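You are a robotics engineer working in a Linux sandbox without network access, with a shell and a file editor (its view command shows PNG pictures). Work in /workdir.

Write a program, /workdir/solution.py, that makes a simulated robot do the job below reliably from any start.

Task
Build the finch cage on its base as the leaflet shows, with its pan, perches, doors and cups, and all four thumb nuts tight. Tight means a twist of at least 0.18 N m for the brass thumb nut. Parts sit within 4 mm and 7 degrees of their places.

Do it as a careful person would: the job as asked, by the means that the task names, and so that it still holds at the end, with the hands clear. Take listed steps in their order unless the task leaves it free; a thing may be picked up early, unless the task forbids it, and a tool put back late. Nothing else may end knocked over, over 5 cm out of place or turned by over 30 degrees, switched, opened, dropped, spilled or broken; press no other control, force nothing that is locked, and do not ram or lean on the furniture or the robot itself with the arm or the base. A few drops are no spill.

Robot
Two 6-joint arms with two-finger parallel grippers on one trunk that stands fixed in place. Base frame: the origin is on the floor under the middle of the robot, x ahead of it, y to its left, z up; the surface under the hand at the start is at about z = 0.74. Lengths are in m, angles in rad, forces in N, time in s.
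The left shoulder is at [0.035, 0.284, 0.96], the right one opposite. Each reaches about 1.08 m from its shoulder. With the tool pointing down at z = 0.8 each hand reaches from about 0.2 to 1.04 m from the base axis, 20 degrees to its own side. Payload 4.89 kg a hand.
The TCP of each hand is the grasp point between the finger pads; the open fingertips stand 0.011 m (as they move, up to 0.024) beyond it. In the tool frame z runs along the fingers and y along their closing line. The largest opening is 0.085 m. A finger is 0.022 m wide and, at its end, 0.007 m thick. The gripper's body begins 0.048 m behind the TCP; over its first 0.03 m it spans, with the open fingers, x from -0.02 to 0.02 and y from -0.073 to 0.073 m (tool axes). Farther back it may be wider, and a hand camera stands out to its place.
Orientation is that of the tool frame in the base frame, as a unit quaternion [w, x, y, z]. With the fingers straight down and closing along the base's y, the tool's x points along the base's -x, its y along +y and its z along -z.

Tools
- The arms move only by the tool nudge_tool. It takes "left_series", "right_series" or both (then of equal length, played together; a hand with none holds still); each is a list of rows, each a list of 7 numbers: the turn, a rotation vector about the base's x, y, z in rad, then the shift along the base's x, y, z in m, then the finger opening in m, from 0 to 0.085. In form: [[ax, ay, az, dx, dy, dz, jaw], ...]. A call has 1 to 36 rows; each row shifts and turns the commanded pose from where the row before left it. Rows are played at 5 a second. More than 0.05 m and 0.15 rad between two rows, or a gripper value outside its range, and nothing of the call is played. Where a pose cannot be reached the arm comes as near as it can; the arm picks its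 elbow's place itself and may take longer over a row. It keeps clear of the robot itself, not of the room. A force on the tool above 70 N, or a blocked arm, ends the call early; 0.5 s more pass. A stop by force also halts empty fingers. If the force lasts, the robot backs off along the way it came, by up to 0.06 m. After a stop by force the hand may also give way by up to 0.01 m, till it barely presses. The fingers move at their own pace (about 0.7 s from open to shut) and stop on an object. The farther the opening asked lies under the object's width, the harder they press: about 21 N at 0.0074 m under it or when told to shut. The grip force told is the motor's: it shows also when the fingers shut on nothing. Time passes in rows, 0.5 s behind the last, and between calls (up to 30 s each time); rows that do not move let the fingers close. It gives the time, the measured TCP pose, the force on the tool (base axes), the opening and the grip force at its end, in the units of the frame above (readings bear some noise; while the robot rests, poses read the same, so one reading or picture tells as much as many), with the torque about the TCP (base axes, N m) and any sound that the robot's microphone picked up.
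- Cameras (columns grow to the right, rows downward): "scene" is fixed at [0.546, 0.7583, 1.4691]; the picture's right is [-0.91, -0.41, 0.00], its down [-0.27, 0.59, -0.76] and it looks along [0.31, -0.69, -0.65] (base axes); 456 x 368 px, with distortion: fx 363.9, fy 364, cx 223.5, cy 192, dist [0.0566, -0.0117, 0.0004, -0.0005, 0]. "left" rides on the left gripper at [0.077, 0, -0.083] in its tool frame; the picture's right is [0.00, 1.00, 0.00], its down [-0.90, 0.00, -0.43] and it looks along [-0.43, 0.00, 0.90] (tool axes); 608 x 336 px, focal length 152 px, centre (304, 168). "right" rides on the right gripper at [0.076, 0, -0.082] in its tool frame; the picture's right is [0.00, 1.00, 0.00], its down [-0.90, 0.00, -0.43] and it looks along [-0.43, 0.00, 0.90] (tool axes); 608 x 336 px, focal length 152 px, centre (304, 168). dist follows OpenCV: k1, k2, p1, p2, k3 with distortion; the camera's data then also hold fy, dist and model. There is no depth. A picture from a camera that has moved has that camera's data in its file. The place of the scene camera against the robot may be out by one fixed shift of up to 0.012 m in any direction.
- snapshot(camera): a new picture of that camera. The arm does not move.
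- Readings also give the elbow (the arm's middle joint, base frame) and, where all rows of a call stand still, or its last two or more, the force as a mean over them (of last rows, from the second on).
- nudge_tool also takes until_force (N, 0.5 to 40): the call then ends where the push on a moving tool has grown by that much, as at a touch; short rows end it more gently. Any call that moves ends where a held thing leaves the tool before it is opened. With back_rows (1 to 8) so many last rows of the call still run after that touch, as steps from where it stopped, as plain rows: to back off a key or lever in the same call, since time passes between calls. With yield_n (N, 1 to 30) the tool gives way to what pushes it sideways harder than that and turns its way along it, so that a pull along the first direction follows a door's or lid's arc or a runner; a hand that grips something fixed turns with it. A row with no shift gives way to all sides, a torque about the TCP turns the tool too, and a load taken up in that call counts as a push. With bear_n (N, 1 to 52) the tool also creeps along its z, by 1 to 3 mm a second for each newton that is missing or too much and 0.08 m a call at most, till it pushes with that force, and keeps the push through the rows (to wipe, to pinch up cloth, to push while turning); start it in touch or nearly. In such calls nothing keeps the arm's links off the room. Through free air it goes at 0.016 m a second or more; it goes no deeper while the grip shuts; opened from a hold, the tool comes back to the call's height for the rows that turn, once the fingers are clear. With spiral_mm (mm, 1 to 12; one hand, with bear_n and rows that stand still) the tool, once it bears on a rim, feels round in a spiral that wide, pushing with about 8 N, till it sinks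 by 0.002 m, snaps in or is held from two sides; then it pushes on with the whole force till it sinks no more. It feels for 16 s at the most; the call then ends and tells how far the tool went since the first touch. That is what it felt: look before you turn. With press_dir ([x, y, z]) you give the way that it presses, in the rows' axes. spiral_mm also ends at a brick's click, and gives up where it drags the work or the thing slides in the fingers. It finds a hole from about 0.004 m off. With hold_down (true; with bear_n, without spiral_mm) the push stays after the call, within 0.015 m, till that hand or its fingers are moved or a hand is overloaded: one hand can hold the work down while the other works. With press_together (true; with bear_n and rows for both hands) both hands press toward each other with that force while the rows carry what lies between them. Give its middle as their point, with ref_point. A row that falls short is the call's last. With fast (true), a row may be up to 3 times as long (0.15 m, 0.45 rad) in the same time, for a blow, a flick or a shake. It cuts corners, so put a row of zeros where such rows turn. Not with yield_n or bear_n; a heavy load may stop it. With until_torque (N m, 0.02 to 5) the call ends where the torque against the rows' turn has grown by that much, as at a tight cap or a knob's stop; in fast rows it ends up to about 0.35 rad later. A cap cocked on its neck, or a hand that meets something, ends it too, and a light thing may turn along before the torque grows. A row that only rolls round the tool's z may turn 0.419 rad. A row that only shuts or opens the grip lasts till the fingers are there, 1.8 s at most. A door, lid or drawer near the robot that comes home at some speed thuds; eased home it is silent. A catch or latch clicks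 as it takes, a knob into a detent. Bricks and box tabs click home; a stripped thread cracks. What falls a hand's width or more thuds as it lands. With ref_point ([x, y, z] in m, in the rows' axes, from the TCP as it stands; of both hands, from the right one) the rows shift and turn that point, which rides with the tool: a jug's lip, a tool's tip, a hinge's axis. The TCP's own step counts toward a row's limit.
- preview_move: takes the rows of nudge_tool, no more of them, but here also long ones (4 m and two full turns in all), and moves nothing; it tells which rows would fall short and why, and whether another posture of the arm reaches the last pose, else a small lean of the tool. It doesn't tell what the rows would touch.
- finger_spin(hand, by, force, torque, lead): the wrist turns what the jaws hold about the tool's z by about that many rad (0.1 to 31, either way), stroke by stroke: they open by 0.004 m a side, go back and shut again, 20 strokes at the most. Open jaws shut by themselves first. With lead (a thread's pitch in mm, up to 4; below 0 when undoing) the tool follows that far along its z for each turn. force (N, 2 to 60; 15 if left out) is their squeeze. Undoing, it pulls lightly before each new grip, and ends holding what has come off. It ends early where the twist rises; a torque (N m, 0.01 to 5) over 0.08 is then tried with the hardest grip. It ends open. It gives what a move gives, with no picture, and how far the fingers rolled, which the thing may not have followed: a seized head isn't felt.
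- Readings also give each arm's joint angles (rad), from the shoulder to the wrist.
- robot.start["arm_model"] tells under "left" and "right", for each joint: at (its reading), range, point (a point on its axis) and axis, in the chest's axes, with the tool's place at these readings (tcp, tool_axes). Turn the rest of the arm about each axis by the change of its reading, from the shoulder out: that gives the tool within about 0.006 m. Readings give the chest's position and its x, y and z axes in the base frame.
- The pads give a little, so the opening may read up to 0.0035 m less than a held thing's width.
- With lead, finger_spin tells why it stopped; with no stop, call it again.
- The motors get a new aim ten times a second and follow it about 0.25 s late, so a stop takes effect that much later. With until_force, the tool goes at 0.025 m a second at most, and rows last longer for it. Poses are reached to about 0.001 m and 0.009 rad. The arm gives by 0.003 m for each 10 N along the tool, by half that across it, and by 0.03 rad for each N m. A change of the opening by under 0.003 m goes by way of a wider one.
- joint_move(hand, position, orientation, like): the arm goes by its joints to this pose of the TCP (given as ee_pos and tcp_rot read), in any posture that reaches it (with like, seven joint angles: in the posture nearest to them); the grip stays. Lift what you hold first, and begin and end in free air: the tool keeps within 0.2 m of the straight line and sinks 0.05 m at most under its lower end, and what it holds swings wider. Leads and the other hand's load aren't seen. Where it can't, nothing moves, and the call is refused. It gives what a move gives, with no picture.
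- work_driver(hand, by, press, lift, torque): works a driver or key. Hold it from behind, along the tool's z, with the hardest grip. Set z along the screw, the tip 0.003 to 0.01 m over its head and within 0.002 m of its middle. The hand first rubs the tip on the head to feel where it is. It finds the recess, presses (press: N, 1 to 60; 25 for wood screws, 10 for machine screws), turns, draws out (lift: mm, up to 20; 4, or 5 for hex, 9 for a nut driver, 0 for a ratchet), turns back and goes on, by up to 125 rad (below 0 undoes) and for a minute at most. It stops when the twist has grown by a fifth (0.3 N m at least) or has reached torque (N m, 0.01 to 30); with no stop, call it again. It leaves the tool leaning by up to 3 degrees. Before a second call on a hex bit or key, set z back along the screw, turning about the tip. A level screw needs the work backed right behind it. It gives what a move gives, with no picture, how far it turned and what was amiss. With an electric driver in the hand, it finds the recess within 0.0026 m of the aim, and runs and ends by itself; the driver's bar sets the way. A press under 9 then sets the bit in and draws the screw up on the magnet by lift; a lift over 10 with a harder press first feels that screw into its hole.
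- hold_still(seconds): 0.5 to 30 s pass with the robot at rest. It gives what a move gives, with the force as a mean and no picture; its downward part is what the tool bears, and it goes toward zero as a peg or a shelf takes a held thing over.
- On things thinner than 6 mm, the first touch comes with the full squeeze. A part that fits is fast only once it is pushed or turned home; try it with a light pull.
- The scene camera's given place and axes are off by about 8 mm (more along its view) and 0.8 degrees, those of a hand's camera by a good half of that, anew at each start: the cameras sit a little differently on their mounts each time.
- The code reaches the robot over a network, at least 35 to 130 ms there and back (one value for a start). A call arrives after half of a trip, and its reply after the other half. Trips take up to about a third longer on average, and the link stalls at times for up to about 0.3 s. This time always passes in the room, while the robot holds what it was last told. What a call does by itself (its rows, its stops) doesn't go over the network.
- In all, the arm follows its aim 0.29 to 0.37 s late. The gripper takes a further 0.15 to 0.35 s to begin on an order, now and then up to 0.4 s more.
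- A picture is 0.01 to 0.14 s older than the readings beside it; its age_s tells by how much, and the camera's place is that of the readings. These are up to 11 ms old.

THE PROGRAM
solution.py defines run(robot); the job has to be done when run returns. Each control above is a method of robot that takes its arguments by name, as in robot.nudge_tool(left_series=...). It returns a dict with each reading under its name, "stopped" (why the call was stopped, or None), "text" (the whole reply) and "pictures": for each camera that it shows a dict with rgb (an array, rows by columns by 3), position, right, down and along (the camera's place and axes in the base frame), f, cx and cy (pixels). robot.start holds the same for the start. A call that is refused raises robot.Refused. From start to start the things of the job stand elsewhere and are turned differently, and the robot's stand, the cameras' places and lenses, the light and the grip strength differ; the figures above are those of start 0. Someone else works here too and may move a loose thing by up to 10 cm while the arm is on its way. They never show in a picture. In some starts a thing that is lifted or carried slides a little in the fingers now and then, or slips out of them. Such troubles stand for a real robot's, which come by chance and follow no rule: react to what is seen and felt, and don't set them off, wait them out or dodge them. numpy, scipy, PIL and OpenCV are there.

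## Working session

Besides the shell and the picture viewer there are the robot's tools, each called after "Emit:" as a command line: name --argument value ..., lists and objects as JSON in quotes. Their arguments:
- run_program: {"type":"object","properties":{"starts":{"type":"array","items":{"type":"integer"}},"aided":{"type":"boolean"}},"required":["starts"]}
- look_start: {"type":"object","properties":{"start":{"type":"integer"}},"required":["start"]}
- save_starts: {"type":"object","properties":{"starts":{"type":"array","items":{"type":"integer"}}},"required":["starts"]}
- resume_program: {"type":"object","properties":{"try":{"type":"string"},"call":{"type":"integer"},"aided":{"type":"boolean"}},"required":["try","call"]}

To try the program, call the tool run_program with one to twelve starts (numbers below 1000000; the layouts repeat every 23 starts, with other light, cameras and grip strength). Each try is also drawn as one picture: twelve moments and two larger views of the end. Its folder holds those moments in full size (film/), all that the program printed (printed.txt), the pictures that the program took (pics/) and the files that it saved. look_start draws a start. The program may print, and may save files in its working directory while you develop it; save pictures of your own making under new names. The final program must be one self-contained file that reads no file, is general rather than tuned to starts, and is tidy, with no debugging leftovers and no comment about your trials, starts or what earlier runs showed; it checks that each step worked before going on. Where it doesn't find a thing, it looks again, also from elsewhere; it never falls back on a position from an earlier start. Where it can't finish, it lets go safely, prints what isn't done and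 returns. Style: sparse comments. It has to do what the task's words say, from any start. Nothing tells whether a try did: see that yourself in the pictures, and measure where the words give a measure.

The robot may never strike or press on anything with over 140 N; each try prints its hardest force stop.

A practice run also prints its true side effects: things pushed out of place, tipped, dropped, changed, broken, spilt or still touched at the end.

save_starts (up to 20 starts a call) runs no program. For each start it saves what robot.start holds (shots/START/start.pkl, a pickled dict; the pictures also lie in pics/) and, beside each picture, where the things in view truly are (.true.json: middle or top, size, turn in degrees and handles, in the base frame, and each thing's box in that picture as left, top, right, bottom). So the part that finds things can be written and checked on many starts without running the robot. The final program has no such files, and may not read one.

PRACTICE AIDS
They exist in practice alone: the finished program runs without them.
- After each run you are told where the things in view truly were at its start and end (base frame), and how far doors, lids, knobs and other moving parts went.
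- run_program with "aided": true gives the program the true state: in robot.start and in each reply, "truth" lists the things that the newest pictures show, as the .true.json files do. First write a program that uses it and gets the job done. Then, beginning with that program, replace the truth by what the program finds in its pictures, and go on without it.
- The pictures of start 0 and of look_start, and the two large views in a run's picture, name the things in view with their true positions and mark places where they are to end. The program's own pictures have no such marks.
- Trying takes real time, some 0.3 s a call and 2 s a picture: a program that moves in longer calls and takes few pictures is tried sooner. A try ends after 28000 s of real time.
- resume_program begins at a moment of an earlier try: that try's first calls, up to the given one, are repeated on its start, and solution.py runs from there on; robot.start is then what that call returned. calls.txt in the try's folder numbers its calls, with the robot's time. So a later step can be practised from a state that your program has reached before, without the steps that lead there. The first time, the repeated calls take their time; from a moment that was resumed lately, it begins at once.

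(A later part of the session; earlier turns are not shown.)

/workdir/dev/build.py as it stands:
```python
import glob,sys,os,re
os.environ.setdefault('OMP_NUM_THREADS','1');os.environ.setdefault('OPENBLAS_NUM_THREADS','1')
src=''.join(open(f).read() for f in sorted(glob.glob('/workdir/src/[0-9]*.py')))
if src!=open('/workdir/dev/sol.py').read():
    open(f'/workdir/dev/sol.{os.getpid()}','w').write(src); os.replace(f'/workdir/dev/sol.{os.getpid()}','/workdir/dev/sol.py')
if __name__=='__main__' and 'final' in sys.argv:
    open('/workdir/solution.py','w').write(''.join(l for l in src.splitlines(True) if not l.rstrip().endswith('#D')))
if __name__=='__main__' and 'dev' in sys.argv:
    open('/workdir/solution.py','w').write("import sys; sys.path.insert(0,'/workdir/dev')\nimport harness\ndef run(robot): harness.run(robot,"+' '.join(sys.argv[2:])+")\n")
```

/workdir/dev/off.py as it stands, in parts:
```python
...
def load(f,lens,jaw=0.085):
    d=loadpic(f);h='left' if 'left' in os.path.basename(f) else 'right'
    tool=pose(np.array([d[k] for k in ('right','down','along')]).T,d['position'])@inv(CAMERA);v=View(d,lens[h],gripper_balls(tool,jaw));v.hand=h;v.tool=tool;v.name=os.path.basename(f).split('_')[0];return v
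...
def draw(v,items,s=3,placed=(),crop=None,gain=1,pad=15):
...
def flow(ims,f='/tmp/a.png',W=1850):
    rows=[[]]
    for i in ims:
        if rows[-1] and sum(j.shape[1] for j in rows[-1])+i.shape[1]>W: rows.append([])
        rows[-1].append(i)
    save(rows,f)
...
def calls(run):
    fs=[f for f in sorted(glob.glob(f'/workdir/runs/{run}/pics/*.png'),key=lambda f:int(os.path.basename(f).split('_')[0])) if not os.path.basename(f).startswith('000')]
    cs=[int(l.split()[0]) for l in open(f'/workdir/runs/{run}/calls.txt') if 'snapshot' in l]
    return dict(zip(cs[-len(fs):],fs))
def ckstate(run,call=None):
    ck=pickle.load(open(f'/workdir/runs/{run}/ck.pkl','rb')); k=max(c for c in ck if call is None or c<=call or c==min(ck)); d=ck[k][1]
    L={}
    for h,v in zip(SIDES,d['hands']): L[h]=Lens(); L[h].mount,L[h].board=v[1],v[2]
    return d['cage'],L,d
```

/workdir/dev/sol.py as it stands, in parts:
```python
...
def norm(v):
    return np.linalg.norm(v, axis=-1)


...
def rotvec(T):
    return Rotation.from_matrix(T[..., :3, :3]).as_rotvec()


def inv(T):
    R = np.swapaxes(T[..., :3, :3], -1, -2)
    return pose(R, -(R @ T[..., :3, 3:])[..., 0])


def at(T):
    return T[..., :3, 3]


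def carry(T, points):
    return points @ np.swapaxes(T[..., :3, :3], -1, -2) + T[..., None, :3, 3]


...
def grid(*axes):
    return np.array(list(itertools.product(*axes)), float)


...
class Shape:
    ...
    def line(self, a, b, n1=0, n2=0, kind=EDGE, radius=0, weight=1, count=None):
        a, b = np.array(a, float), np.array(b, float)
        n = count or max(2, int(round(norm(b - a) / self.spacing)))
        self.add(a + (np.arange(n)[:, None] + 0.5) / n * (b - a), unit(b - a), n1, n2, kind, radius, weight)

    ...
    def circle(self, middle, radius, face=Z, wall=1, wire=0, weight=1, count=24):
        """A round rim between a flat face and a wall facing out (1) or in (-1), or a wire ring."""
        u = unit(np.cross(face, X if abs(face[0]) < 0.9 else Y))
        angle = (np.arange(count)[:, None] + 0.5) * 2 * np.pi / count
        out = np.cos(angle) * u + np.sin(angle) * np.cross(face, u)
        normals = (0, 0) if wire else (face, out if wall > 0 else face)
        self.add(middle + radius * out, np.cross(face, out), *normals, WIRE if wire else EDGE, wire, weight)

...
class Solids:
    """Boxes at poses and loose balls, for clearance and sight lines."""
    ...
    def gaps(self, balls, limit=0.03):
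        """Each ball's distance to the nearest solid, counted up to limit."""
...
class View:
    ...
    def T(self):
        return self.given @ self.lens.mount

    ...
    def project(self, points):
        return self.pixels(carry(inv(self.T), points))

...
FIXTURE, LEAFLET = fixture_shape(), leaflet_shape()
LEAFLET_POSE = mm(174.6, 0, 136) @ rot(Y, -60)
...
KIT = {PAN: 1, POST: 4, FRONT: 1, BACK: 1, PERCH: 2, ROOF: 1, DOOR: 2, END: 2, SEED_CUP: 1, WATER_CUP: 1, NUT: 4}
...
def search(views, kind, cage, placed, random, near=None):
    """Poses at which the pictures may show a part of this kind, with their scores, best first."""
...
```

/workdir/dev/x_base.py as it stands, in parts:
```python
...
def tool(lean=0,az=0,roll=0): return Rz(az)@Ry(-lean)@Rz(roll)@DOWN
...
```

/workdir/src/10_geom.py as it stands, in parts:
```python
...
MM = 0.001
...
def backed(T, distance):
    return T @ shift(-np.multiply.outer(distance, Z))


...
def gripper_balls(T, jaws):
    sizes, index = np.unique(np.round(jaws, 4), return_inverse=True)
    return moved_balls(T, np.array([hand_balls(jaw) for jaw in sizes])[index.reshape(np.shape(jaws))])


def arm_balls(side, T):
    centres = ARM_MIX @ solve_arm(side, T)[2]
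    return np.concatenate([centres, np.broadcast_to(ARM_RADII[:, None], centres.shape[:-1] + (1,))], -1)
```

```bash
cd /workdir; cat > dev/an.py <<'E'
# python3 dev/an.py RUN.. -> anomalies only
import sys,re
for run in sys.argv[1:]:
    print('#####',run); step=''; out=[]
    for l in open(f'/workdir/runs/{run}/log.txt'):
        l=l.rstrip(); w=l.split()
        if len(w)<2: continue
        E=re.search(r'E\[(-?\d+),(-?\d+),(-?\d+)\]',l); big=E and max(abs(int(x)) for x in E.groups())>=3
        if w[1]=='==': step=l; continue
        odd=(w[1] in('TROUBLE','GIVEUP','GUARD','CRASH','END','tour','cage','tight') or 'STOP' in l or 'NOTE' in l or 'SLID' in l or (w[1]=='probe' and w[2]!='0') or (w[1]=='left' and abs(float(w[2]))>2)
            or (big and w[1] in('track','confirm','inhand','check','stock')) or (w[1]=='check' and float(w[[i for i,x in enumerate(w) if re.match(r'\d\.\d\d$',x)][0]])<.55) or 'MOVED' in l or not w[0].isdigit())
        if odd:
            if step: print(step); step=''
            print('  ',l[:170])
E
python3 dev/an.py 018_start20 | head -48; python3 dev/an.py 018_start19 | awk '$1<365' ; python3 dev/an.py 018_start16 | awk '$1<400'; grep ' base ' runs/018_start{16,19,20}/log.txt | awk '$4-$3>0.095' | cut -c10-
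```

```text
##### 018_start20
   52 cage [909.9 0.5 750.8] [0.3 -0.1 1.3] 0.82
189 == front right post 395s cpu76
   204 inhand 2 0.62 [1.3 0.0 -2.1 -0.1 -0.4 0.1] SLID 0.80 [1.3 0.0 -2.1 -0.1 -0.4 0.1] [-67,-100,285]t0E[-1,0,-2]
234 == front 482s cpu80
   239 track front 0.66[94,333,68]t4E[3,1,-2]
   241 confirm 0.66 True 0.63[93,333,69]t4E[3,1,-1]
   257 probe 1 14.06 [-63,0,229]t0E[-1,0,-1]
307 == left perch 630s cpu92
   322 inhand 2 0.60 [-0.4 -0.0 -2.5 0.0 -0.0 -0.0] SLID 0.71 [-0.4 -0.0 -2.5 0.0 -0.0 -0.0] [0,-45,203]t15E[-1,1,1]
330 == left perch 670s cpu94
   341 inhand 1 0.66 [3.4 -0.0 8.7 -0.1 14.6 -0.4] SLID 0.77 [3.4 -0.0 8.7 -0.1 14.6 -0.4] [-155,-263,48]t15E[0,2,-11]
   342   mv 693s r 14  [-77.9 -133.6 256.1] e [-71.3 -172.0 33.4] 49.71 F [0.8 0.1 -0.9] w0.1 STOP stopped in row 8 (right hand): the held thing left the tool; the commanded
   342 TROUBLE the perch slipped out of the fingers
342 == left perch 693s cpu96
   352 track perch 0.56[-91,-70,5]t0E[13,104,-7]
   352 TROUBLE no hand can get at the perch
352 == left perch 715s cpu100
   356 track perch 0.48[-91,-70,5]t0E[13,105,-7]
   356 TROUBLE no hand can get at the perch
356 == left perch 722s cpu103
   360 track perch 0.57[-91,-69,5]t0E[13,105,-7]
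   360 TROUBLE no hand can get at the perch
360 == left perch 729s cpu105
   364 track perch 0.56[-91,-69,5]t1E[13,105,-7]
   364 TROUBLE no hand can get at the perch
364 == left perch 736s cpu108
   368 track perch 0.54[-91,-69,5]t1E[13,106,-7]
   368 TROUBLE no hand can get at the perch
368 == left perch 743s cpu111
   372 track perch 0.54[-91,-69,5]t1E[13,105,-7]
   372 TROUBLE no hand can get at the perch
372 == left perch 750s cpu113
   376 track perch 0.48[-91,-70,5]t1E[13,104,-7]
   376 TROUBLE no hand can get at the perch
   376 GIVEUP no hand can get at the perch
   377 END 763s cpu116 mem455 missing ['left perch', 'left door']
##### 018_start19
   52 cage [909.9 -50.2 751.3] [-0.0 -0.2 1.8] 0.82
121 == front left post 238s cpu43
   144 probe 1 19.25 [-64,101,244]t0E[1,0,-1]
309 == left perch 621s cpu69
   324 inhand 2 0.45 [0.9 0.1 -1.8 -0.1 -0.1 -0.0] SLID 0.54 [0.9 0.1 -1.8 -0.1 -0.1 -0.0] [-1,43,199]t30E[-1,0,1]
332 == left door 662s cpu72
   360 inhand 2 0.55 [2.2 -0.1 9.6 0.2 -17.3 -0.2] SLID 0.63 [2.2 -0.1 9.6 0.2 -17.3 -0.2] [-77,44,129]t17E[9,-1,-5]
   361   mv 719s r 4 uf3 [-100.3 44.2 160.3] e [-1.7 -0.3 -1.0] 2.78 F [-0.7 -0.4 -0.6] w13.9 F! NOTE right hand out of reach, approached as far as the arm can: row 4 (row 4
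   362   mv 720s r 1  [-100.7 45.4 161.3] e [-2.1 0.9 0.0] 2.17 F [-4.5 -0.8 -1.1] w13.9  NOTE right hand out of reach, approached as far as the arm can: row 1 (row 1: the a
   363   mv 721s r 17 uf2.5 [-100.6 44.9 160.8] e [-2.0 0.4 20.5] 2.17 F [-5.0 -0.8 -0.2] w13.9  NOTE right hand out of reach, approached as far as the arm can: row 1 (row 1
##### 018_start16
   52 cage [860.2 -100.3 751.7] [0.3 -0.3 1.0] 0.82
165 == back 323s cpu47
   176 inhand 1 0.69 [-4.7 -0.0 10.9 0.1 10.5 0.2] SLID 0.76 [-4.7 -0.0 10.9 0.1 10.5 0.2] [195,342,107]t28E[4,7,-7]
   180 inhand 2 0.43 [7.7 -0.0 -7.5 -0.2 -10.3 0.6] SLID 0.60 [7.7 -0.0 -7.5 -0.2 -10.3 0.6] [-191,6,134]t85E[0,-1,0]
   193 inhand 2 0.57 [-2.0 0.0 -1.3 -0.5 0.6 -0.3] SLID 0.70 [-2.0 0.0 -1.3 -0.5 0.6 -0.3] [-187,2,128]t85E[-2,0,0]
   198 inhand 2 0.46 [3.1 -0.0 1.0 0.0 -1.2 0.0] SLID 0.60 [3.1 -0.0 1.0 0.0 -1.2 0.0] [57,1,271]t1E[0,1,-1]
251 == right end 498s cpu61
   262 inhand 1 0.40 [-0.8 -0.1 5.8 0.6 -2.7 -0.4] SLID 0.53 [-0.8 -0.1 5.8 0.6 -2.7 -0.4] [-129,-502,64]t58E[6,6,-3]
   266 inhand 2 0.37 [0.9 -0.0 -6.4 0.2 2.6 -0.4] SLID 0.63 [0.9 -0.0 -6.4 0.2 2.6 -0.4] [-6,-100,278]t3E[0,-1,-1]
   273 probe 1 12.46 [2,-100,231]t0E[0,0,-1]
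301 == left perch 591s cpu69
   312 inhand 1 0.62 [-2.9 -0.0 5.8 0.2 -3.7 -0.2] SLID 0.71 [-2.9 -0.0 5.8 0.2 -3.7 -0.2] [-155,-262,50]t3E[0,3,-6]
   316 inhand 2 0.50 [1.7 -0.1 -6.4 0.4 2.6 -0.1] SLID 0.63 [1.7 -0.1 -6.4 0.4 2.6 -0.1] [-2,44,205]t15E[1,-1,0]
323 == left door 631s cpu72
   351 inhand 2 0.53 [0.2 -0.0 3.2 0.3 3.3 -0.0] SLID 0.61 [0.2 -0.0 3.2 0.3 3.3 -0.0] [-80,45,127]t3E[1,0,-3]
   360 probe 1 16.16 [-68,45,106]t0E[1,0,-3]
   362 left 3.14
   364 inhand 2 0.48 [2.6 -0.0 0.2 -0.0 -2.8 -0.0] SLID 0.57 [2.6 -0.0 0.2 -0.0 -2.8 -0.0] [-69,45,66]t3E[1,0,-4]
   368 check left door 0.50 [0.2 0.5 0.4] [-0.0 0.5 -0.1] [-70,45,63]t1E[-1,0,-7]
368 == right door 713s cpu79
start16/log.txt:134 base 0.75 0.85 [0.5 -0.5 -0.0]
start19/log.txt:420 base 0.46 0.56 [1.7 -1.1 0.0]
```

```bash
cd /workdir/dev; cat >> off.py <<'E'
def records(run):
    f=open(f'/workdir/runs/{run}/meas.pkl','rb'); R=[]
    while 1:
        try: R.append(pickle.load(f))
        except EOFError: return R
KINDS=[k for k,n in KIT.items() for _ in range(n)]
def boxmid(kind,T):
    B=kind.shape.boxes; return carry(T,((B[:,:3]-B[:,3:6]).min(0)+(B[:,:3]+B[:,3:6]).max(0))[None]/2)[0]
def true_mid(kind,T,truth):
    D=[np.array(t['centre']) for t in truth if kind.name.split()[0] in t['name'].split() and t.get('centre')]
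    return min(D,key=lambda c:norm(c-boxmid(kind,T))) if D else np.full(3,np.nan)
E
cat > /tmp/t1.py <<'E'
from off import *
for s in (12,16,19,20):
    last=None; print('\n##',s,end='')
    for m in records(f'018_start{s}'):
        hs=m['state']['hands'][m['hand']=='right']; kind=KINDS[hs[3]]; key=(hs[3],m['hand'])
        if key!=last: A=hs[6]; n=0; print('\n',m['call'],kind.name,f"w{m['width']*1e3:.1f}",end=' ')
        last=key; n+=1
        if n<=2:
            c=true_mid(kind,m['T']@A,m['truth']); print((m['T'][:3,:3].T@(c-boxmid(kind,m['T']@A))*1e3).round().astype(int).tolist(),end=' ')
E
python3 - < /tmp/t1.py | tr -d ' ' | paste - - - -
```

```text
	##12	62panw24.0[0,0,-2][0,0,-1]	85postw20.1[1,0,0][1,0,1]
108postw20.2[-1,0,0][-1,0,0]	125postw19.9[0,1,0][0,0,0]	138postw19.8[0,1,0][0,0,0]	161postw20.0[0,0,-1][0,1,0]
184postw19.8[-2,0,1][-1,0,1]	208backw21.3[0,-1,0][0,-1,0]	231frontw38.2[1,0,-1][1,0,-1]	254endw2.3[-1,0,0][-1,1,-1]
276endw2.1[1,0,0][0,0,1]	300perchw9.6[0,0,-1][-1,0,-1]	332perchw9.7[1,0,-1][0,0,-1]	355doorw59.7[1,0,-1][1,0,0]
367doorw14.1[-1,0,0][-1,0,1]	429doorw60.0[1,0,0][0,0,0]	441doorw13.9[-1,0,1][-1,0,1]	467roofw15.8[0,0,-1][0,0,0]
##16	62panw23.9[0,0,-1][0,0,0]	85postw20.1[0,1,0][0,0,0]	108postw20.1[0,0,0][-1,0,0]
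130postw19.9[0,0,0][0,0,0]	153postw20.3[-2,0,-1][-1,0,0]	176backw2.3[0,-1,2][1,0,2]	193backw21.8[0,0,0][0,0,0]
217frontw38.1[2,0,-1][1,0,-1]	240endw2.4[-1,1,1][-1,0,1]	262endw2.4[0,-1,-1][0,0,-2]	289perchw9.9[-1,0,-1][-1,0,-1]
312perchw9.7[-1,0,-1][0,1,-1]	334doorw59.9[1,0,0][0,-1,-1]	346doorw14.1[-1,1,1][0,0,0]	379doorw59.8[0,0,-1][0,0,-1]
391doorw14.1[0,0,0][0,0,1]	497doorw60.1[1,0,1]	##19	62panw24.3[0,0,0][0,0,0]
85postw19.8[1,0,-1][1,1,-1]	109postw20.1[-1,1,-1][-1,0,-1]	132postw20.0[0,0,-1][0,0,-2]	160postw19.8[-1,0,0][-1,0,0]
182backw21.6[0,-1,0][0,-1,0]	204frontw38.2[1,0,-2][1,-1,-1]	226endw2.6[1,1,0][1,0,-1]	248endw2.4[0,1,-1][0,0,-1]
260endw2.1[-1,0,-1][-1,0,-2]	274endw2.1[-1,-1,-1][-1,0,-1]	298perchw9.6[-1,0,-1][-2,0,-1]	320perchw9.6[1,0,-1][0,-1,-1]
343doorw59.9[0,0,0][1,0,0]	355doorw13.9[-1,0,0][0,1,0]	##20	109panw24.0[0,-1,0][0,-1,0]
132postw20.3[2,0,-1][1,0,0]	155postw20.4[1,0,-1][1,0,-1]	178postw20.0[0,0,-1][-1,0,-1]	200postw20.1[-1,0,-2][-1,0,-3]
223backw21.8[-1,0,0][-1,0,0]	245frontw38.0[0,0,-1][0,0,-1]	273endw2.6[-1,1,-1][-1,0,-1]	296endw2.4[0,0,-2][0,0,-1]
318perchw9.6[-1,0,-1][-1,0,-1]	341perchw9.5[0,0,-2]		
```

```bash
cd /workdir; cat src/45_find.py; sed -n 1,215p src/30_vision.py
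```

```text
# ---------------------------------------------------------------- finding

BOARD_HEIGHT = 0.752
LIKELY, SURE = 0.36, 0.5


def calibrate(views, cage, trust, reaches):
    """Fits the base's pose and the cameras' mounts together; trust scales how far they may move."""
    lenses = list(dict.fromkeys(view.lens for view in views))
    sights = []
    for view in views:
        marks, k = shown(view, FIXTURE, cage), 6 + 6 * lenses.index(view.lens)
        if len(marks):
            sights.append((view, lambda x, marks=marks, k=k, lead=inv(view.T) @ cage: (
                marks, inv(twist(x[k:k + 6])) @ lead @ twist(x[:6]))))
    slack = np.r_[8, 8, 4, 0.02, 0.02, 1, [4, 4, 8, 0.6, 0.6, 0.6] * len(lenses)]
    x = align(sights, trust * slack * np.tile(MM_DEG, 1 + len(lenses)), reaches)
    for lens, change in zip(lenses, x[6:].reshape(-1, 6)):
        lens.mount = lens.mount @ twist(change)
    return cage @ twist(x[:6])


def find_base(views, random):
    """The rough pose of the cage's frame and how well the pictures bear it out."""
    x, y, yaw = grid(np.arange(0.65, 1.1, 0.01), np.arange(-0.3, 0.3, 0.01), np.arange(-24, 25, 3)).T
    poses = shift(np.c_[x, y, np.full(len(x), BOARD_HEIGHT)]) @ rot(Z, yaw)
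    judge = functools.partial(likeness, views, thinned(FIXTURE.marks, 150))
    poses, _ = climb(judge, poses, np.eye(4), (5, 5, 1, 0, 0, 1), random, (8, 4, 4), 30)
    for view in views:
        view.lens.mount = np.eye(4)
    cage = calibrate(views, poses[0], 1, (8, 6, 4, 3, 2))
    return cage, agreement(views, FIXTURE, cage)


def learn_board_colour(views, cage):
    points = carry(cage, grid(range(-230, 90, 20), range(-420, 430, 20), [0]) * MM)
    for lens in {view.lens for view in views}:
        tones = [v.sample(v.tones, v.project(points)[None])[0, v.sees(points)] for v in views if v.lens is lens]
        lens.board = np.median(np.vstack(tones), 0)


def ground(cage, xy, height):
    """The points so many mm over the board, or over the table beside it."""
    on_board = (abs(xy) < (0.245, 0.44)).all(1)
    return carry(cage, np.c_[xy, (height + np.where(on_board, 0, TABLE)) * MM])


def best_views(views, point, size, solids, count):
    """The pictures that show most of a thing of this size at this point, from near by."""
    probes = point + np.vstack([0 * Z, 0.7 * size * np.array([X, Y, -X, -Y])]) + 0.005 * Z
    worth = np.array([v.sees(probes, solids).mean() ** 2 / max(norm(at(v.T) - point), 0.15) for v in views])
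    return [views[k] for k in np.argsort(-worth)[:count] if worth[k] > 0.5]


def seeds(views, kind, cage, placed, near=None):
    """Spots in the cage's frame that are worth a search, likeliest first, and the search's half width."""
    xs, ys = np.arange(-0.28, 0.33, 0.004), np.arange(-0.66, 0.572, 0.004)
    xy = grid(xs, ys)
    allowed = np.ones(len(xy), bool) if near is None else norm(xy - carry(inv(cage), near[None])[0, :2]) < 0.16
    if kind.cue is None:
        tiles = (grid(range(len(xs)), range(len(ys))) % 25 == 12).all(1)
        return xy[tiles & allowed], 0.05
    height, width = (12 if kind.size > 0.11 else 35, 25) if kind.cue == "mesh" else (kind.rests[0][1], 3)
    points = ground(cage, xy, height)
    allowed &= Solids(placed).gaps(np.c_[points, np.zeros(len(xy))], 0.01) > 0
    votes = np.zeros((len(xs), len(ys)))
    votes.flat[allowed] = vote(views, kind.cue, points[allowed], Solids([(b[b[:, 6] == BLANKING], T) for b, T in placed]))
    width = 8 if kind.rests is CUP_RESTS else width
    votes = cv2.blur(votes ** (3 if kind.cue == "mesh" else 1), (width, width)).ravel()
    found = []
    while len(found) < 14 and votes.max() > 0.06:
        found.append(xy[votes.argmax()])
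        votes[norm(xy - found[-1]) < 0.015 + 0.3 * kind.size] = 0
    return found, 0.003 + 0.4 * kind.size


def hue(views, kind, T):
    """How well the coloured bits of a part show their colour."""
    if not len(kind.shape.spots):
        return np.ones(T.shape[:-2])
    return vote(views, kind.cue, carry(T, kind.shape.spots)).mean(-1)


def credit(views, kind, T, placed):
    """How far the pictures bear out a part at this pose, from 0 to 1."""
    groups = [agreement(views, kind.shape.only(g), T, placed) for g in np.unique(kind.shape.marks[:, 15])]
    colour = max([hue([view], kind, T) for view in views], default=0)
    return (groups[0] + sum(groups)) / (1 + len(groups)) * min(1, colour / 0.4)


def true_to_type(views, kind, T, placed):
    """Of the poses with the same outline, the one whose telltale features the pictures show."""
    if len(kind.lookalikes) == 1:
        return T
    telltale = kind.shape.only(TELLTALE)
    return max(T @ kind.lookalikes, key=lambda U: agreement(views, telltale, U, placed)
               + np.mean([hue([view], kind, U) for view in views]))


def fit(views, kind, T, placed, slack, pivot, rough):
    """Fits a known or roughly known pose. Gives how well it agrees with the pictures, and the pose."""
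    if rough:
        T = refine(views, kind.shape.only(OUTLINE), T, slack, (rough, 3, 2), placed, pivot)
    T = refine(views, kind.shape, T, slack, (2, 1.5), placed, pivot)
    return credit(views, kind, T, placed), T


def settle(views, kind, T, placed, slack):
    """The fit for a part that lies within about slack mm of T."""
    free = slack * kind.play
    free[2:5] *= kind.wobble
    return fit(views, kind, T, placed, free, shift(kind.centre(T)), 2 * slack if slack > 1.5 else 0)


def close_in(views, kind, poses, random, keep):
    def judge(poses, cell):
        return likeness(views, kind.outline, poses, cell) + 0.5 * hue(views, kind, poses)

    cells = (8, 4, 4, 2, 2) if kind.size > 0.08 else (4, 4, 2, 2) if kind.size > 0.03 else (2, 2)
    jitter = 0.7 * cells[0] * kind.play
    jitter[2:5] *= kind.wobble
    return climb(judge, poses, kind.middle, jitter, random, cells, keep)


def weigh(views, kind, T, placed, slack=1.6):
    T = true_to_type(views, kind, settle(views, kind, T, placed, slack)[1], placed)
    return settle(views, kind, T, placed, 1)


def search(views, kind, cage, placed, random, near=None):
    """Poses at which the pictures may show a part of this kind, with their scores, best first."""
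    if kind.cue == "mesh":
        placed = [(np.c_[b[:, :6], np.where(b[:, 6] == MESH, BLANKING, b[:, 6])], T) for b, T in placed]
    spots, spread = seeds(views, kind, cage, placed, near)
    solids, rough, found = Solids(placed), [], []
    for xy in spots:
        chosen = best_views(views, ground(cage, xy[None], kind.rests[0][1])[0], kind.size, solids, 5)
        if len(chosen) > 1:
            poses = kind.resting(cage, xy + random.uniform(-spread, spread, (int(1e5 * spread), 2)), random)
            poses, scores = close_in(chosen[:4], kind, poses, random, 48 if kind.wobble == 1 else 24)
            rough += [(score, T, chosen) for T, score in zip(poses, scores)]
    for _, T, chosen in sorted(rough, key=lambda r: -r[0]):
        rivals = sum(norm(kind.centre(T) - kind.centre(U)) < 0.02 for _, U in found)
        if len(found) < 6 + 3 * KIT[kind] and rivals < 3 and vacant(solids, kind, T):
            score, T = weigh(chosen, kind, T, placed)
            found.append((score - 0.1 * (kind.rests[0][0] is LEVEL and T[2, 2] < 0.1), T))
    distinct = []
    for score, T in sorted(found, key=lambda r: -r[0]):
        if all(norm(kind.centre(T) - kind.centre(U)) > 0.012 + 0.25 * kind.size for _, U in distinct):
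            distinct.append((score, T))
    return distinct


def vacant(solids, kind, T):
    """Whether a part could lie there without sharing the place of something else."""
    gaps = solids.gaps(moved_balls(T, kind.balls), 0.001)
    return (gaps < -0.004).mean() < 0.1 and (gaps < -0.0015).mean() < 0.4


def in_racks(views, kind, cage, placed):
    """The parts of this kind that the pictures show in their holders."""
    found = []
    for rack in kind.racks:
        chosen = best_views(views, kind.centre(cage @ rack), kind.size, Solids(placed), 5)
        found.append(settle(chosen, kind, settle(chosen, kind, cage @ rack, placed, 3)[1], placed, 1))
    return [(score, T) for score, T in found if score > SURE]


# ---------------------------------------------------------------- seeing

TONES = np.array([[0.33, 0.34, 0.33], [1.1, -1.1, 0], [0.55, 0.55, -1.1]], np.float32)
CONTRAST = 0.035
BINS, UNSEEN = 12, -128
COLOURS = {"red": ((0, 1.4, -0.9), 0.15, 0.5), "yellow": ((0, -0.5, 1), 0.08, 0.5), "blue": ((0, -0.5, -1), 0.5, 1.1)}


class Lens:
    """What is learnt about a hand camera: how it sits on its mount and how it shows the board."""

    def __init__(self):
        self.mount, self.board = np.eye(4), np.zeros(3)


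def evenly_sharp(image):
    """Brings the pictures of soft and of crisp cameras to about the same sharpness."""
    grey = image.mean(2)
    fine, coarse = (np.hypot(*np.gradient(g)) for g in (grey, cv2.GaussianBlur(grey, (0, 0), 1.5)))
    strong = coarse >= np.quantile(coarse, 0.99)
    gain = np.clip(8 * (2 * coarse[strong].mean() / (fine[strong].mean() + 1e-6) - 1), -0.3, 2.6)
    image = image + float(gain) * (image - cv2.GaussianBlur(image, (0, 0), 0.9))
    return np.maximum(cv2.GaussianBlur(image, (0, 0), 0.5), -10)


def halved(maps):
    maps = np.maximum(maps[..., :-1:2], maps[..., 1::2])
    return np.maximum(maps[..., :-1:2, :], maps[..., 1::2, :])


class View:
    """One picture of a hand camera, with the robot's balls that may hide things in it."""

    def __init__(self, picture, lens, balls):
        self.lens = lens
        axes = Rotation.from_matrix(np.array([picture[k] for k in ("right", "down", "along")]).T)
        self.given = pose(axes.as_matrix(), picture["position"])
        self.balls = balls[carry(inv(self.given), balls[:, :3])[:, 2] > 0]
        self.f, self.centre = picture["f"], np.array([picture["cx"], picture["cy"]]) - 0.5
        self.rgb = np.asarray(picture["rgb"])
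        self.size = np.array(self.rgb.shape[1::-1])
        self.tones = np.log(evenly_sharp(self.rgb.astype(np.float32)) + 40) @ TONES.T
        self.maps = {}

    @property
    def T(self):
        return self.given @ self.lens.mount

    def pixels(self, local):
        return self.centre + self.f * local[..., :2] / np.maximum(local[..., 2:], 1e-3)

    def project(self, points):
        return self.pixels(carry(inv(self.T), points))

    def rays(self, uv):
        uv = np.asarray(uv, float)
        return unit(np.concatenate([(uv - self.centre) / self.f, np.ones_like(uv[..., :1])], -1)) @ self.T[:3, :3].T

    def inside(self, uv, border=3):
        return ((uv > border) & (uv < self.size - 1 - border)).all(-1)

    def sees(self, points, solids=None):
        eye = at(self.T)
        seen = self.inside(self.project(points))
        seen[seen] = ~behind_balls(eye, points[seen], self.balls)
        if solids and seen.any():
            seen[seen] = ~solids.hide(eye, points[seen])
        return seen

    def sample(self, image, uv):
        uv = uv.astype(np.float32)
        return cv2.remap(image, uv[..., 0], uv[..., 1], cv2.INTER_CUBIC, borderMode=cv2.BORDER_REPLICATE)

    def clear(self):
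        """Where the robot does not cover the picture, in cells of 4 pixels."""
        cells = np.stack(np.meshgrid(*map(np.arange, self.size // 4)), -1) * 4 + 1.5
        seen = self.sees(at(self.T) + self.rays(cells.reshape(-1, 2))).reshape(cells.shape[:2])
        return cv2.morphologyEx(seen.astype(np.uint8), cv2.MORPH_OPEN, np.ones((3, 3)))

    def lines(self):
        """How much of an edge (0) or a wire (1) lies in each cell of 2 pixels, for each direction."""
        maps = []
        taps = grid(range(-4, 5), range(-4, 5)).reshape(9, 9, 2)[..., ::-1]
        for angle in np.arange(BINS) * np.pi / BINS:
            n = np.array([np.cos(angle), np.sin(angle)])
            u, v = taps @ n, taps @ [-n[1], n[0]]
            kernel = u * np.exp(-u**2 / (2 * 0.6**2) - v**2 / (2 * 1.8**2))
            slope = cv2.filter2D(self.tones, -1, (kernel / (kernel * u).sum()).astype(np.float32))
            a, b = (cv2.warpAffine(slope, np.c_[np.eye(2), s * n], self.size.tolist()) for s in both(1.1))
            power = np.maximum(np.array([slope * slope, -a * b]) @ np.ones(3, np.float32), 0)
            maps.append(halved((255 * power / (power + CONTRAST**2)).astype(np.uint8)))
        return np.stack(maps, 1)

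    def evidence(self, cell):
        """Blurred lines in cells of so many pixels, less the clutter around them."""
        if cell not in self.maps:
            maps = self.lines
            while maps.shape[-1] * cell > self.size[0]:
                maps = halved(maps)
            maps = np.array([[cv2.GaussianBlur(m, (0, 0), 0.6) for m in group] for group in maps], np.float32)
            clutter = np.array([cv2.GaussianBlur(m, (0, 0), 2) for m in maps.mean(1)])
            maps = ((maps - 0.6 * clutter[:, None]) / 2.01).astype(np.int8).reshape(2 * BINS, *maps.shape[2:])
            clear = cv2.resize(self.clear, maps.shape[:0:-1], interpolation=cv2.INTER_NEAREST)
            maps[:, np.pad(clear[1:-1, 1:-1], 1) == 0] = UNSEEN
            self.maps[cell] = maps
        return self.maps[cell]

    def cue(self, name):
        """How much each pixel looks like mesh, or like a colour set against the board's own."""
        if name not in self.maps:
            if name == "mesh":
                wires = np.array([cv2.GaussianBlur(m, (0, 0), 2.5) for m in self.lines[WIRE]])
                crossing = np.max([np.minimum(wires, np.roll(wires, k, 0)).max(0) for k in (4, 5, 6)], 0)
                value = cv2.resize(crossing, self.size.tolist()) / 70 - 0.1
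            else:
                weights, low, high = COLOURS[name]
                value = ((self.tones - self.lens.board) @ weights - low) / (high - low)
            self.maps[name] = (255 * np.clip(value, 0, 1)).astype(np.uint8)
        return self.maps[name]


def trace(view, marks, T):
    """Where marks fall in the picture if T takes them to the camera's frame: pixels, normals,
    half widths and whether they face the camera."""
    R = np.swapaxes(T[..., :3, :3], -1, -2)
    points, along = carry(T, marks[:, :3]), marks[:, 3:6] @ R
    side = np.cross(along, unit(points))
    facing = (((marks[:, 6:9] @ R) * points).sum(-1) <= 0) | (((marks[:, 9:12] @ R) * points).sum(-1) <= 0)
    facing &= (norm(side) > 0.25) & (points[..., 2] > 0.015)
    side = unit(side)
    uv, flank = view.pixels(points), view.pixels(points + side * marks[:, 13:14])
    normal = unit(side[..., :2])
    width = abs(((flank - uv) * normal).sum(-1))
    return np.where(marks[:, 12:13] == FLANK, flank, uv), normal, width, facing


def shown(view, shape, T, placed=()):
    """The marks of a shape at T that this view can show."""
    points = carry(T, shape.marks[:, :3])
    points = points + unit(at(view.T) - points) * abs(shape.marks[:, 13:14]) * 2
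    seen = trace(view, shape.marks, inv(view.T) @ T)[3]
    seen[seen] = view.sees(points[seen], Solids([(shape.boxes, T), *placed]))
    return shape.marks[seen]


def profiles(view, marks, T, offsets):
    """How much each mark looks like itself at these pixel offsets across it."""
    uv, normal, width, _ = trace(view, marks, T)
    wire = marks[:, 12:13] == WIRE

    def slope(extra, aside):
        middle = uv + aside * normal[:, ::-1] * (1, -1)
        a, b = (view.sample(view.tones, middle[:, None] + normal[:, None] * (offsets + extra + s)[..., None])
                for s in both(0.5))
        return b - a

    half = np.hypot(width, 0.8)[:, None] * wire
    a, b, c, d = (slope(extra, aside) for extra in both(half) for aside in both(1.2))
    crosswise = np.minimum(*(np.where(wire, -1, 1) * (p * q).sum(-1) for p, q in ((a, d), (b, c))))
    flanks = np.sqrt(np.maximum((a * b).sum(-1), 0) * np.maximum((c * d).sum(-1), 0))
    return uv, normal, np.sqrt(np.maximum(crosswise, np.clip(width[:, None] - 1, 0, 0.5) * flanks))


def peaks(view, marks, T, reach, keep=4):
    """The best few places across each mark: their offsets and strengths (0 to 1)."""
    offsets = np.arange(-reach - 0.5, reach + 0.75, 0.5)
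    uv, normal, curve = profiles(view, marks, T, offsets)
    before, mid, after = curve[:, :-2], curve[:, 1:-1], curve[:, 2:]
    where = offsets[1:-1] + np.clip(0.25 * (after - before) / (2 * mid - before - after + 1e-9), -0.3, 0.3)
    strength = np.where((mid > before) & (mid >= after), mid, 0)
    best = np.argsort(-strength, 1)[:, :keep]
    strength = np.take_along_axis(strength, best, 1)
    strength = strength**2 / (strength**2 + CONTRAST**2) * np.sqrt(strength / (strength[:, :1] + 1e-9))
    return uv, normal, np.take_along_axis(where, best, 1), strength


def align(sights, slack, reaches):
    """Fits parameters, each expected within its slack of zero, so that marks lie on what the
    pictures show. A sight is (view, function from parameters to marks and their camera-frame pose)."""
    x = np.zeros(len(slack))
    for reach in reaches if sights else ():
        rows = []
        for view, model in sights:
            marks, T = model(x * slack)
            uv, normal, where, strength = peaks(view, marks, T, reach)
            moves = [((trace(view, *model((x + step) * slack))[0] - uv) * normal).sum(1) / 0.01
                     for step in 0.01 * np.eye(len(x))]
            rows.append((np.array(moves).T, where, strength, marks[:, 14]))
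        J, where, strength, weight = (np.concatenate(column) for column in zip(*rows))
        dx = np.zeros(len(x))
        for sigma in np.geomspace(0.55 * reach, max(0.2 * reach, 0.35), 10):
            odds = strength * np.exp(-0.5 * ((where - (J @ dx)[:, None]) / sigma) ** 2)
            total = odds.sum(1) + 1e-9
            w = weight * total / (total + 0.25) / (2 * sigma) ** 2
            information = (J.T * w) @ J + np.eye(len(x))
            dx = np.linalg.solve(information, (J.T * w) @ ((odds * where).sum(1) / total) - x)
        x = x + dx
    return x * slack


def agreement(views, shape, T, placed=()):
    """The share of the visible marks that the pictures show within a pixel or so."""
    found = total = 0
    for view in views:
        marks = shown(view, shape, T, placed)
        if len(marks):
            _, _, where, strength = peaks(view, marks, inv(view.T) @ T, 2)
            found += marks[:, 14] @ (strength * np.exp(-0.5 * (where / 0.7) ** 2)).max(1)
            total += marks[:, 14].sum()
    return found / max(total, 0.25 * shape.marks[:, 14].sum())
```

```bash
cd /workdir/dev; cat >> off.py <<'E'
def boxes(v,im,B,T,s,col=(0,255,255)):
    sg=grid((-1,1),(-1,1),(-1,1))
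    for b in B:
        P=carry(T,b[:3]+sg*b[3:6])
        if carry(inv(v.T),P)[:,2].min()<.02 or b[3:6].max()>.1: continue
        U=(v.size-1-v.project(P)+.5)*s
        for i in range(8):
            for j in range(i):
                if (sg[i]!=sg[j]).sum()==1: cv2.line(im,tuple(U[i].astype(int).tolist()),tuple(U[j].astype(int).tolist()),col,1,cv2.LINE_AA)
    return im
E
cat > /tmp/t1.py <<'E'
from off import *
run='018_start12'; c=calls(run); C,L,d=ckstate(run,480)
ims=[]
for k in (481,483,485,493):
    v=load(c[k],L); v.name=k; im=boxes(v,draw(v,[],2,gain=1.3),FIXTURE.boxes,C,2); ims.append(im[20:600,150:1050])
flow(ims,W=1900)
E
python3 - < /tmp/t1.py
```

```text
(no output)
```

View /tmp/a.png

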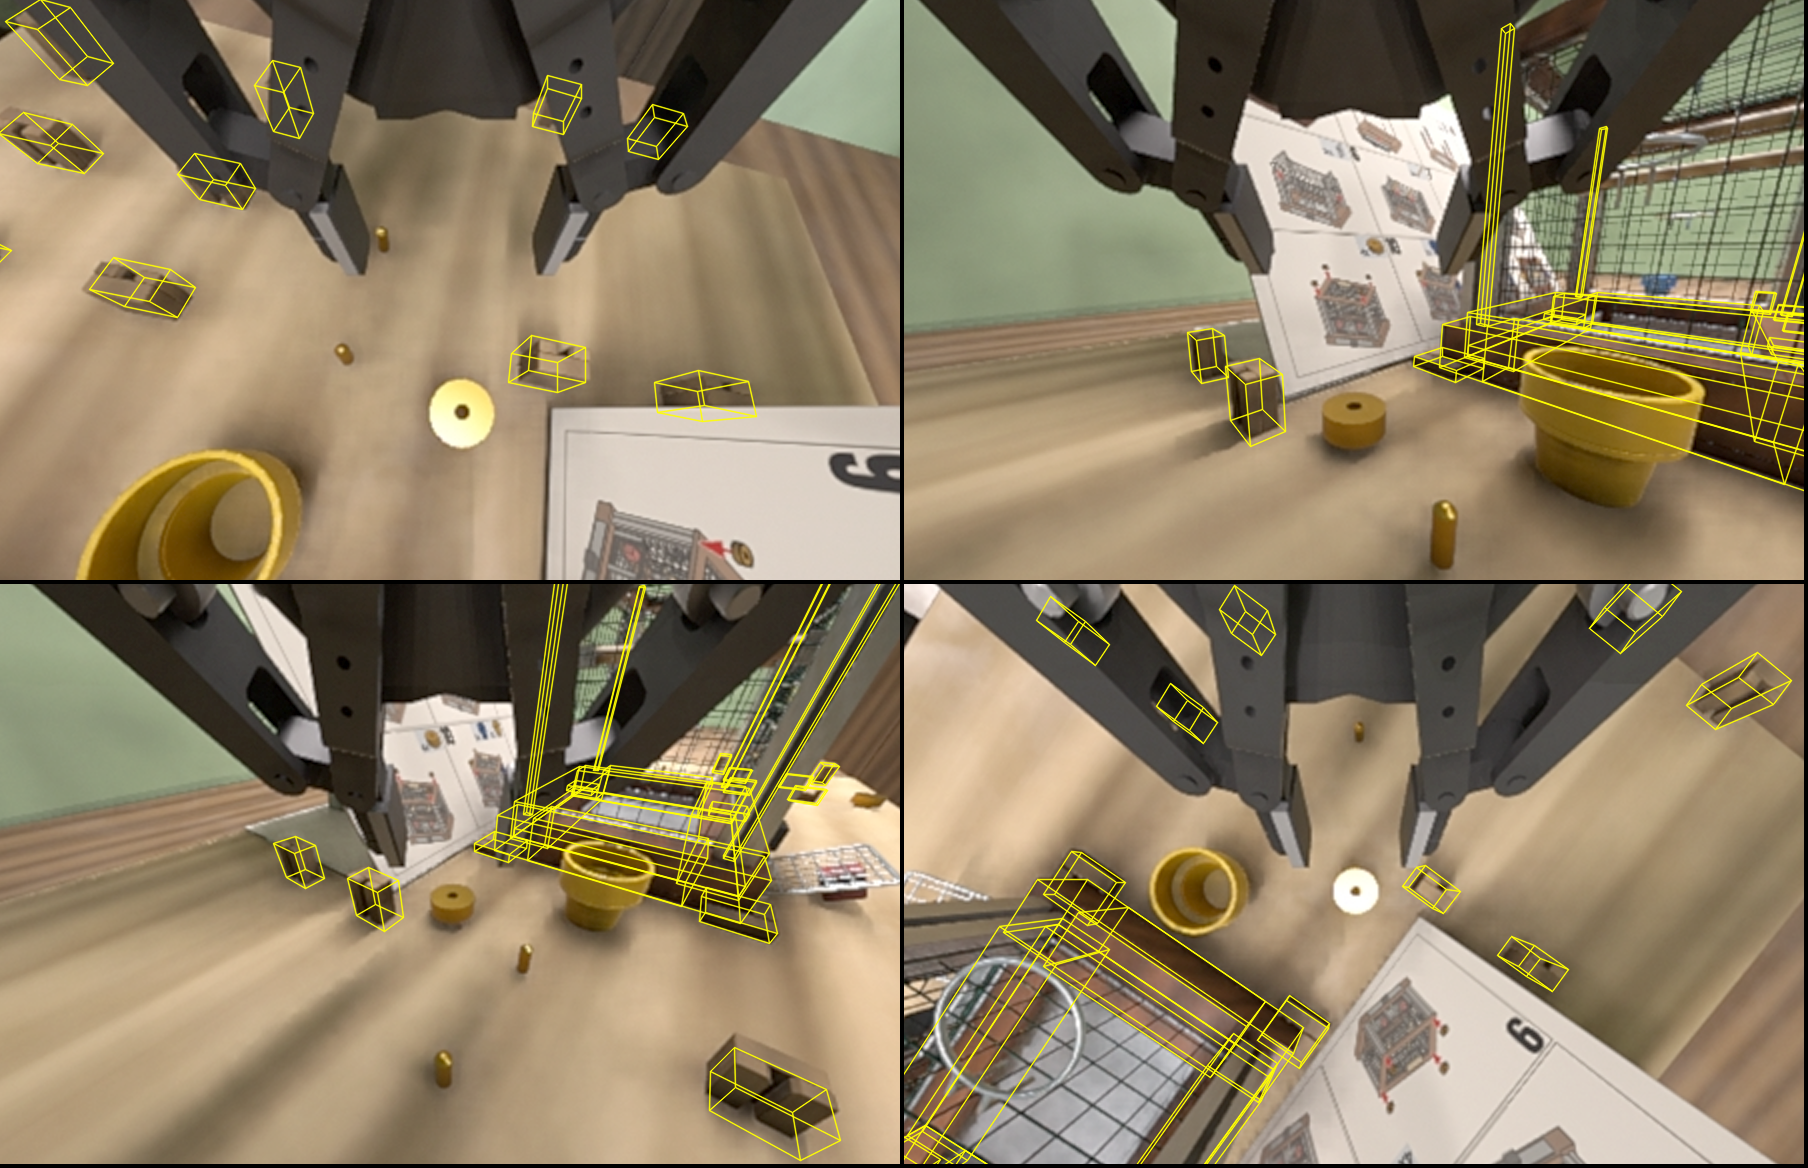

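```bash
cd /workdir/dev; grep -n "def fingertip" -B12 -A48 ../src/10_geom.py; sed -n 215,290p ../src/30_vision.py; cat > /tmp/t1.py <<'E'
from off import *
run='018_start12'; c=calls(run); C,L,d=ckstate(run,480)
v=load(c[485],L); T=v.tool.copy(); T[:3,3]=carry(C,np.array([[52.2,219.3,37.9]])*MM)[0]
B=gripper_balls(T,.0393); placed=[(FIXTURE.boxes,C),(LEAFLET.boxes,C@LEAFLET_POSE)]+[(k.shape.boxes,p['T']) for k,p in zip(KINDS,d['parts'])]
for back in (0,-.0096):
  B=np.vstack([gripper_balls(backed(T,back),.0393),arm_balls(1,T)]); g=Solids(placed).gaps(B)
  for k in np.argsort(g)[:5]: print(k,g[k]*1e3,carry(inv(C),B[k:k+1,:3])[0]*1e3,carry(inv(T),B[k:k+1,:3])[0]*1e3,B[k,3])
E
python3 - < /tmp/t1.py
```

```text
153-    points = np.stack([elbow, inner, inner - WRIST_SIDE * across, wrist], -2)
154-    return q, UPPER_ARM + FOREARM - dist, (points + SHOULDER) * flip
155-
156-
157-def tool_pose(side, q):
158-    pan, lift, bend, nod, swing, roll = np.moveaxis(q, -1, 0) / DEG
159-    T = (shift(SHOULDER) @ rot(Z, -pan) @ rot(Y, lift) @ shift(UPPER_ARM * Z) @ rot(Y, bend) @ shift(FOREARM * Z)
160-         @ rot(Y, -nod) @ shift((WRIST_OUT, -WRIST_SIDE, 0)) @ rot(X, swing - 90) @ shift(-WRIST_TO_TCP * Z)
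161-         @ rot(Z, roll) @ DOWN)
162-    return mirrored(T, side)
163-
164-
165:def fingertip(jaw):
166-    """How far the fingertips stand beyond the TCP."""
167-    return np.sqrt(0.057**2 - (jaw / 2 - 0.0054) ** 2) - 0.0325
168-
169-
170-@functools.cache
171-def hand_balls(jaw):
172-    """The gripper and its camera as balls (x, y, z, radius) in the tool frame; pads first."""
173-    h, tip = jaw / 2 / MM, fingertip(jaw) / MM
174-    pads = [(x, s * (h + 3.8), tip - z, 3.8) for s in (1, -1) for x in (-7.8, 0, 7.8)
175-            for z in (3.2, 10, 17, 24, 31)]
176-    crank = np.array([55 + h / 6, -63 - h * 0.56])
177-    knuckle = np.array([h + 25.5, tip - 51])
178-    links = [(x, h + 8, tip - 42, 8) for x in (-11, 0, 11)]
179-    links += [(x, h + 17, tip - 46, 7.5) for x in (-6, 6)]
180-    links += [(x, *(knuckle + t * (crank - knuckle)), 8) for x in (-6, 6) for t in (0, 0.33, 0.66, 1)]
181-    links += [(x, (h + 21) / 2, (tip - 122) / 2, 10) for x in (-10, 10)]
182-    links += [(x, -y, z, r) for x, y, z, r in links]
183-    body = [(0, 20, -88, 31), (0, -20, -88, 31), (0, 0, -112, 43), (0, 0, -145, 43), (0, 0, -180, 44),
184-            (0, 0, -215, 46), (0, 0, -255, 50), (54, 0, -111, 13), (80, 0, -98.5, 22)]
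185-    return np.array(pads + links + body) * MM
186-
187-
188-PAD_BALLS = 30
189-ARM_MIX = np.array([[1 - t, t, 0, 0] for t in np.linspace(0, 1, 8)]
190-                   + [[0, 1.2, -0.2, 0], [0, 0.5, 0.5, 0], [0, 0, 1.15, -0.15], [0, 0, 0.55, 0.45]])
191-ARM_RADII = np.array([0.07, 0.055] + [0.048] * 5 + [0.05] * 5)
192-
193-
194-def moved_balls(T, balls):
195-    centres = carry(T, balls[..., :3])
196-    return np.concatenate([centres, np.broadcast_to(balls[..., 3:], centres.shape[:-1] + (1,))], -1)
197-
198-
199-def gripper_balls(T, jaws):
200-    sizes, index = np.unique(np.round(jaws, 4), return_inverse=True)
201-    return moved_balls(T, np.array([hand_balls(jaw) for jaw in sizes])[index.reshape(np.shape(jaws))])
202-
203-
204-def arm_balls(side, T):
205-    centres = ARM_MIX @ solve_arm(side, T)[2]
206-    return np.concatenate([centres, np.broadcast_to(ARM_RADII[:, None], centres.shape[:-1] + (1,))], -1)


def refine(views, shape, T, slack, reaches, placed, pivot):
    """Improves the pose T. Slack is in mm and degrees along the axes of the pose pivot."""
    rest = inv(pivot) @ T
    sights = []
    for view in views:
        marks, lead = shown(view, shape, T, placed), inv(view.T) @ pivot
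        if len(marks):
            sights.append((view, lambda x, marks=marks, lead=lead: (marks, lead @ twist(x) @ rest)))
    return pivot @ twist(align(sights, np.array(slack) * MM_DEG, reaches)) @ rest


def likeness(views, marks, poses, cell):
    """A quick score for many poses at once."""
    if len(poses) > 1000:
        return np.concatenate([likeness(views, marks, poses[i:i + 1000], cell) for i in range(0, len(poses), 1000)])
    marks = marks.astype(np.float32)
    points, along, n1, n2 = (marks[:, k:k + 3].T for k in (0, 3, 6, 9))
    layer, flank = np.int32(BINS) * (marks[:, 12] == WIRE), marks[:, 13] * (marks[:, 12] == FLANK)
    found = total = 0
    for view in views:
        maps, f, centre = view.evidence(cell), view.f / cell, ((view.centre + 0.5) / cell).tolist()
        T = inv(view.T) @ poses
        eye, T = at(inv(T)).astype(np.float32), T.astype(np.float32)
        x, y, z = (T[:, k, :3] @ points + T[:, k, 3:] for k in range(3))
        dx, dy, dz = (T[:, k, :3] @ along for k in range(3))
        nx, ny = y * dz - z * dy, z * dx - x * dz
        if flank.any():
            out = flank / (np.sqrt(nx * nx + ny * ny) + 1e-9)
            x, y = x + out * nx, y + out * ny
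        scale = float(f) / np.maximum(z, 1e-3)
        u = np.clip(x * scale + centre[0], 0, maps.shape[2] - 1).astype(np.int32)
        v = np.clip(y * scale + centre[1], 0, maps.shape[1] - 1).astype(np.int32)
        direction = (np.arctan2(ny, nx) * (BINS / np.pi) + (BINS + 0.5)).astype(np.int32) % BINS
        value = maps.take(((layer + direction) * maps.shape[1] + v) * maps.shape[2] + u)
        facing = (eye @ n1 >= (points * n1).sum(0)) | (eye @ n2 >= (points * n2).sum(0))
        seen = facing & (value != UNSEEN)
        found = found + (seen * value) @ marks[:, 14]
        total = total + 0.6 * (seen @ marks[:, 14]) + 0.4 * (facing @ marks[:, 14])
    return found / np.maximum(total, 1) / 127


def climb(judge, poses, middle, jitter, random, cells, keep):
    """Lets the most promising poses wander to where judge(poses, cell) likes them better. Jitter
    is the first step in mm and degrees along the world's axes. Gives poses and scores, best first."""
    scores = judge(poses, cells[0])
    for k, cell in enumerate(cells):
        poses = poses[np.argsort(-scores)[:20 * keep]]
        crowding = np.tril(cdist(*[at(poses @ middle)] * 2) < 0.02, -1).sum(1)
        poses = poses[crowding < max(2, 0.4 * keep * 0.7**k)][:max(4, int(keep * 0.7**k))]
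        steps = random.normal(size=(len(poses) * 40, 6)) * jitter * MM_DEG * 0.7**k
        steps[::40] = 0
        poses = np.repeat(poses, 40, 0)
        poses = about(at(poses @ middle), twist(steps)) @ poses
        scores = judge(poses, cell)
        best = scores.reshape(-1, 40).argmax(1) + np.arange(0, len(poses), 40)
        poses, scores = poses[best], scores[best]
    order = np.argsort(-scores)
    return poses[order], scores[order]


def vote(views, cue, points, solids=None):
    """The mean of a cue over the pictures of each point, near pictures counting most."""
    found = total = np.zeros(points.shape[:-1])
    for view in views:
        uv = view.project(points)
        u, v = np.moveaxis(np.clip(uv + 0.5, 0, view.size - 1).astype(int), -1, 0)
        weight = view.clear[v // 4, u // 4] * view.inside(uv) * (0.3 / np.maximum(norm(points - at(view.T)), 0.2)) ** 4
        if solids:
            weight[weight > 0] *= ~solids.hide(at(view.T), points[weight > 0])
        found, total = found + weight * view.cue(cue)[v, u] / 255, total + weight
    return found / (total + 0.15)
5 2.700553296908965 [ 76.81 225.03  20.83] [ 0.   23.45 19.49] 0.0038
6 2.750821681552843 [ 74.88 227.79  26.74] [ 0.   23.45 12.69] 0.0038
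10 4.254474775895043 [ 72.85 230.53  16.97] [ 7.8  23.45 19.49] 0.0038
1 5.432250940996015 [ 78.84 222.29  30.6 ] [-7.8  23.45 12.69] 0.0038
11 6.283451873034069 [ 70.92 233.29  22.87] [ 7.8  23.45 12.69] 0.0038
20 1.5955383292673557 [ 41.38 193.86  12.77] [ -0.   -23.45  29.09] 0.0038
7 2.4968704682821685 [ 75.61 226.74  24.48] [ 0.   23.45 15.29] 0.0038
10 2.5851053243543416 [ 75.57 226.64   8.63] [ 7.8  23.45 29.09] 0.0038
11 2.9380934124847466 [ 73.64 229.4   14.53] [ 7.8  23.45 22.29] 0.0038
6 3.185775682885884 [ 77.6  223.9   18.39] [ 0.   23.45 22.29] 0.0038
```

```bash
cd /workdir/dev; cat > /tmp/t1.py <<'E'
from off import *
run='018_start12'; c=calls(run); C,L,d=ckstate(run,480); C0=ckstate(run,52)[0]; print(at(C)*1e3,at(C0)*1e3,rotvec(C)*1e3)
ims=[]
def zoom(v,im,p,r,s):
    u=(v.size-1-v.project(p[None])[0]+.5)*s; r=int(152*r/carry(inv(v.T),p[None])[0,2]*s); return cv2.resize(cv2.getRectSubPix(im,(2*r,2*r),tuple(map(float,u))),(440,440),interpolation=cv2.INTER_AREA)
for k,p in ((481,(93,237,15)),(483,(93,237,15)),(493,(93,237,15)),(485,(-81,300,10))):
    v=load(c[k],L); im=boxes(v,draw(v,[],8,gain=1.5),FIXTURE.boxes,C,8); ims.append(zoom(v,im,carry(C,np.array([p])*MM)[0],.028,8))
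R={m['call']:m for m in records(run)}
for k,m in ((371,372),(303,304),(66,66),(166,165)):
    m=R[m]; k=m['views'][m['hand']=='left'][0]
    v=load(c[k],L); im=draw(v,[],8,gain=1.8); B=gripper_balls(m['T'],m['width'])[:-9]
    for b in B:
        z=carry(inv(v.T),b[None,:3])[0,2]; cv2.circle(im,tuple(((v.size-1-v.project(b[None,:3])[0]+.5)*8).astype(int).tolist()),int(152*8*b[3]/z),(0,255,0),1,cv2.LINE_AA)
    ims.append(zoom(v,im,at(backed(m['T'],.01)),.05,8))
flow(ims,W=1900)
E
python3 - < /tmp/t1.py
```

```text
[860.22 -51.8  751.34] [860.21 -50.77 751.34] [-0.11 -0.37  3.61]
```

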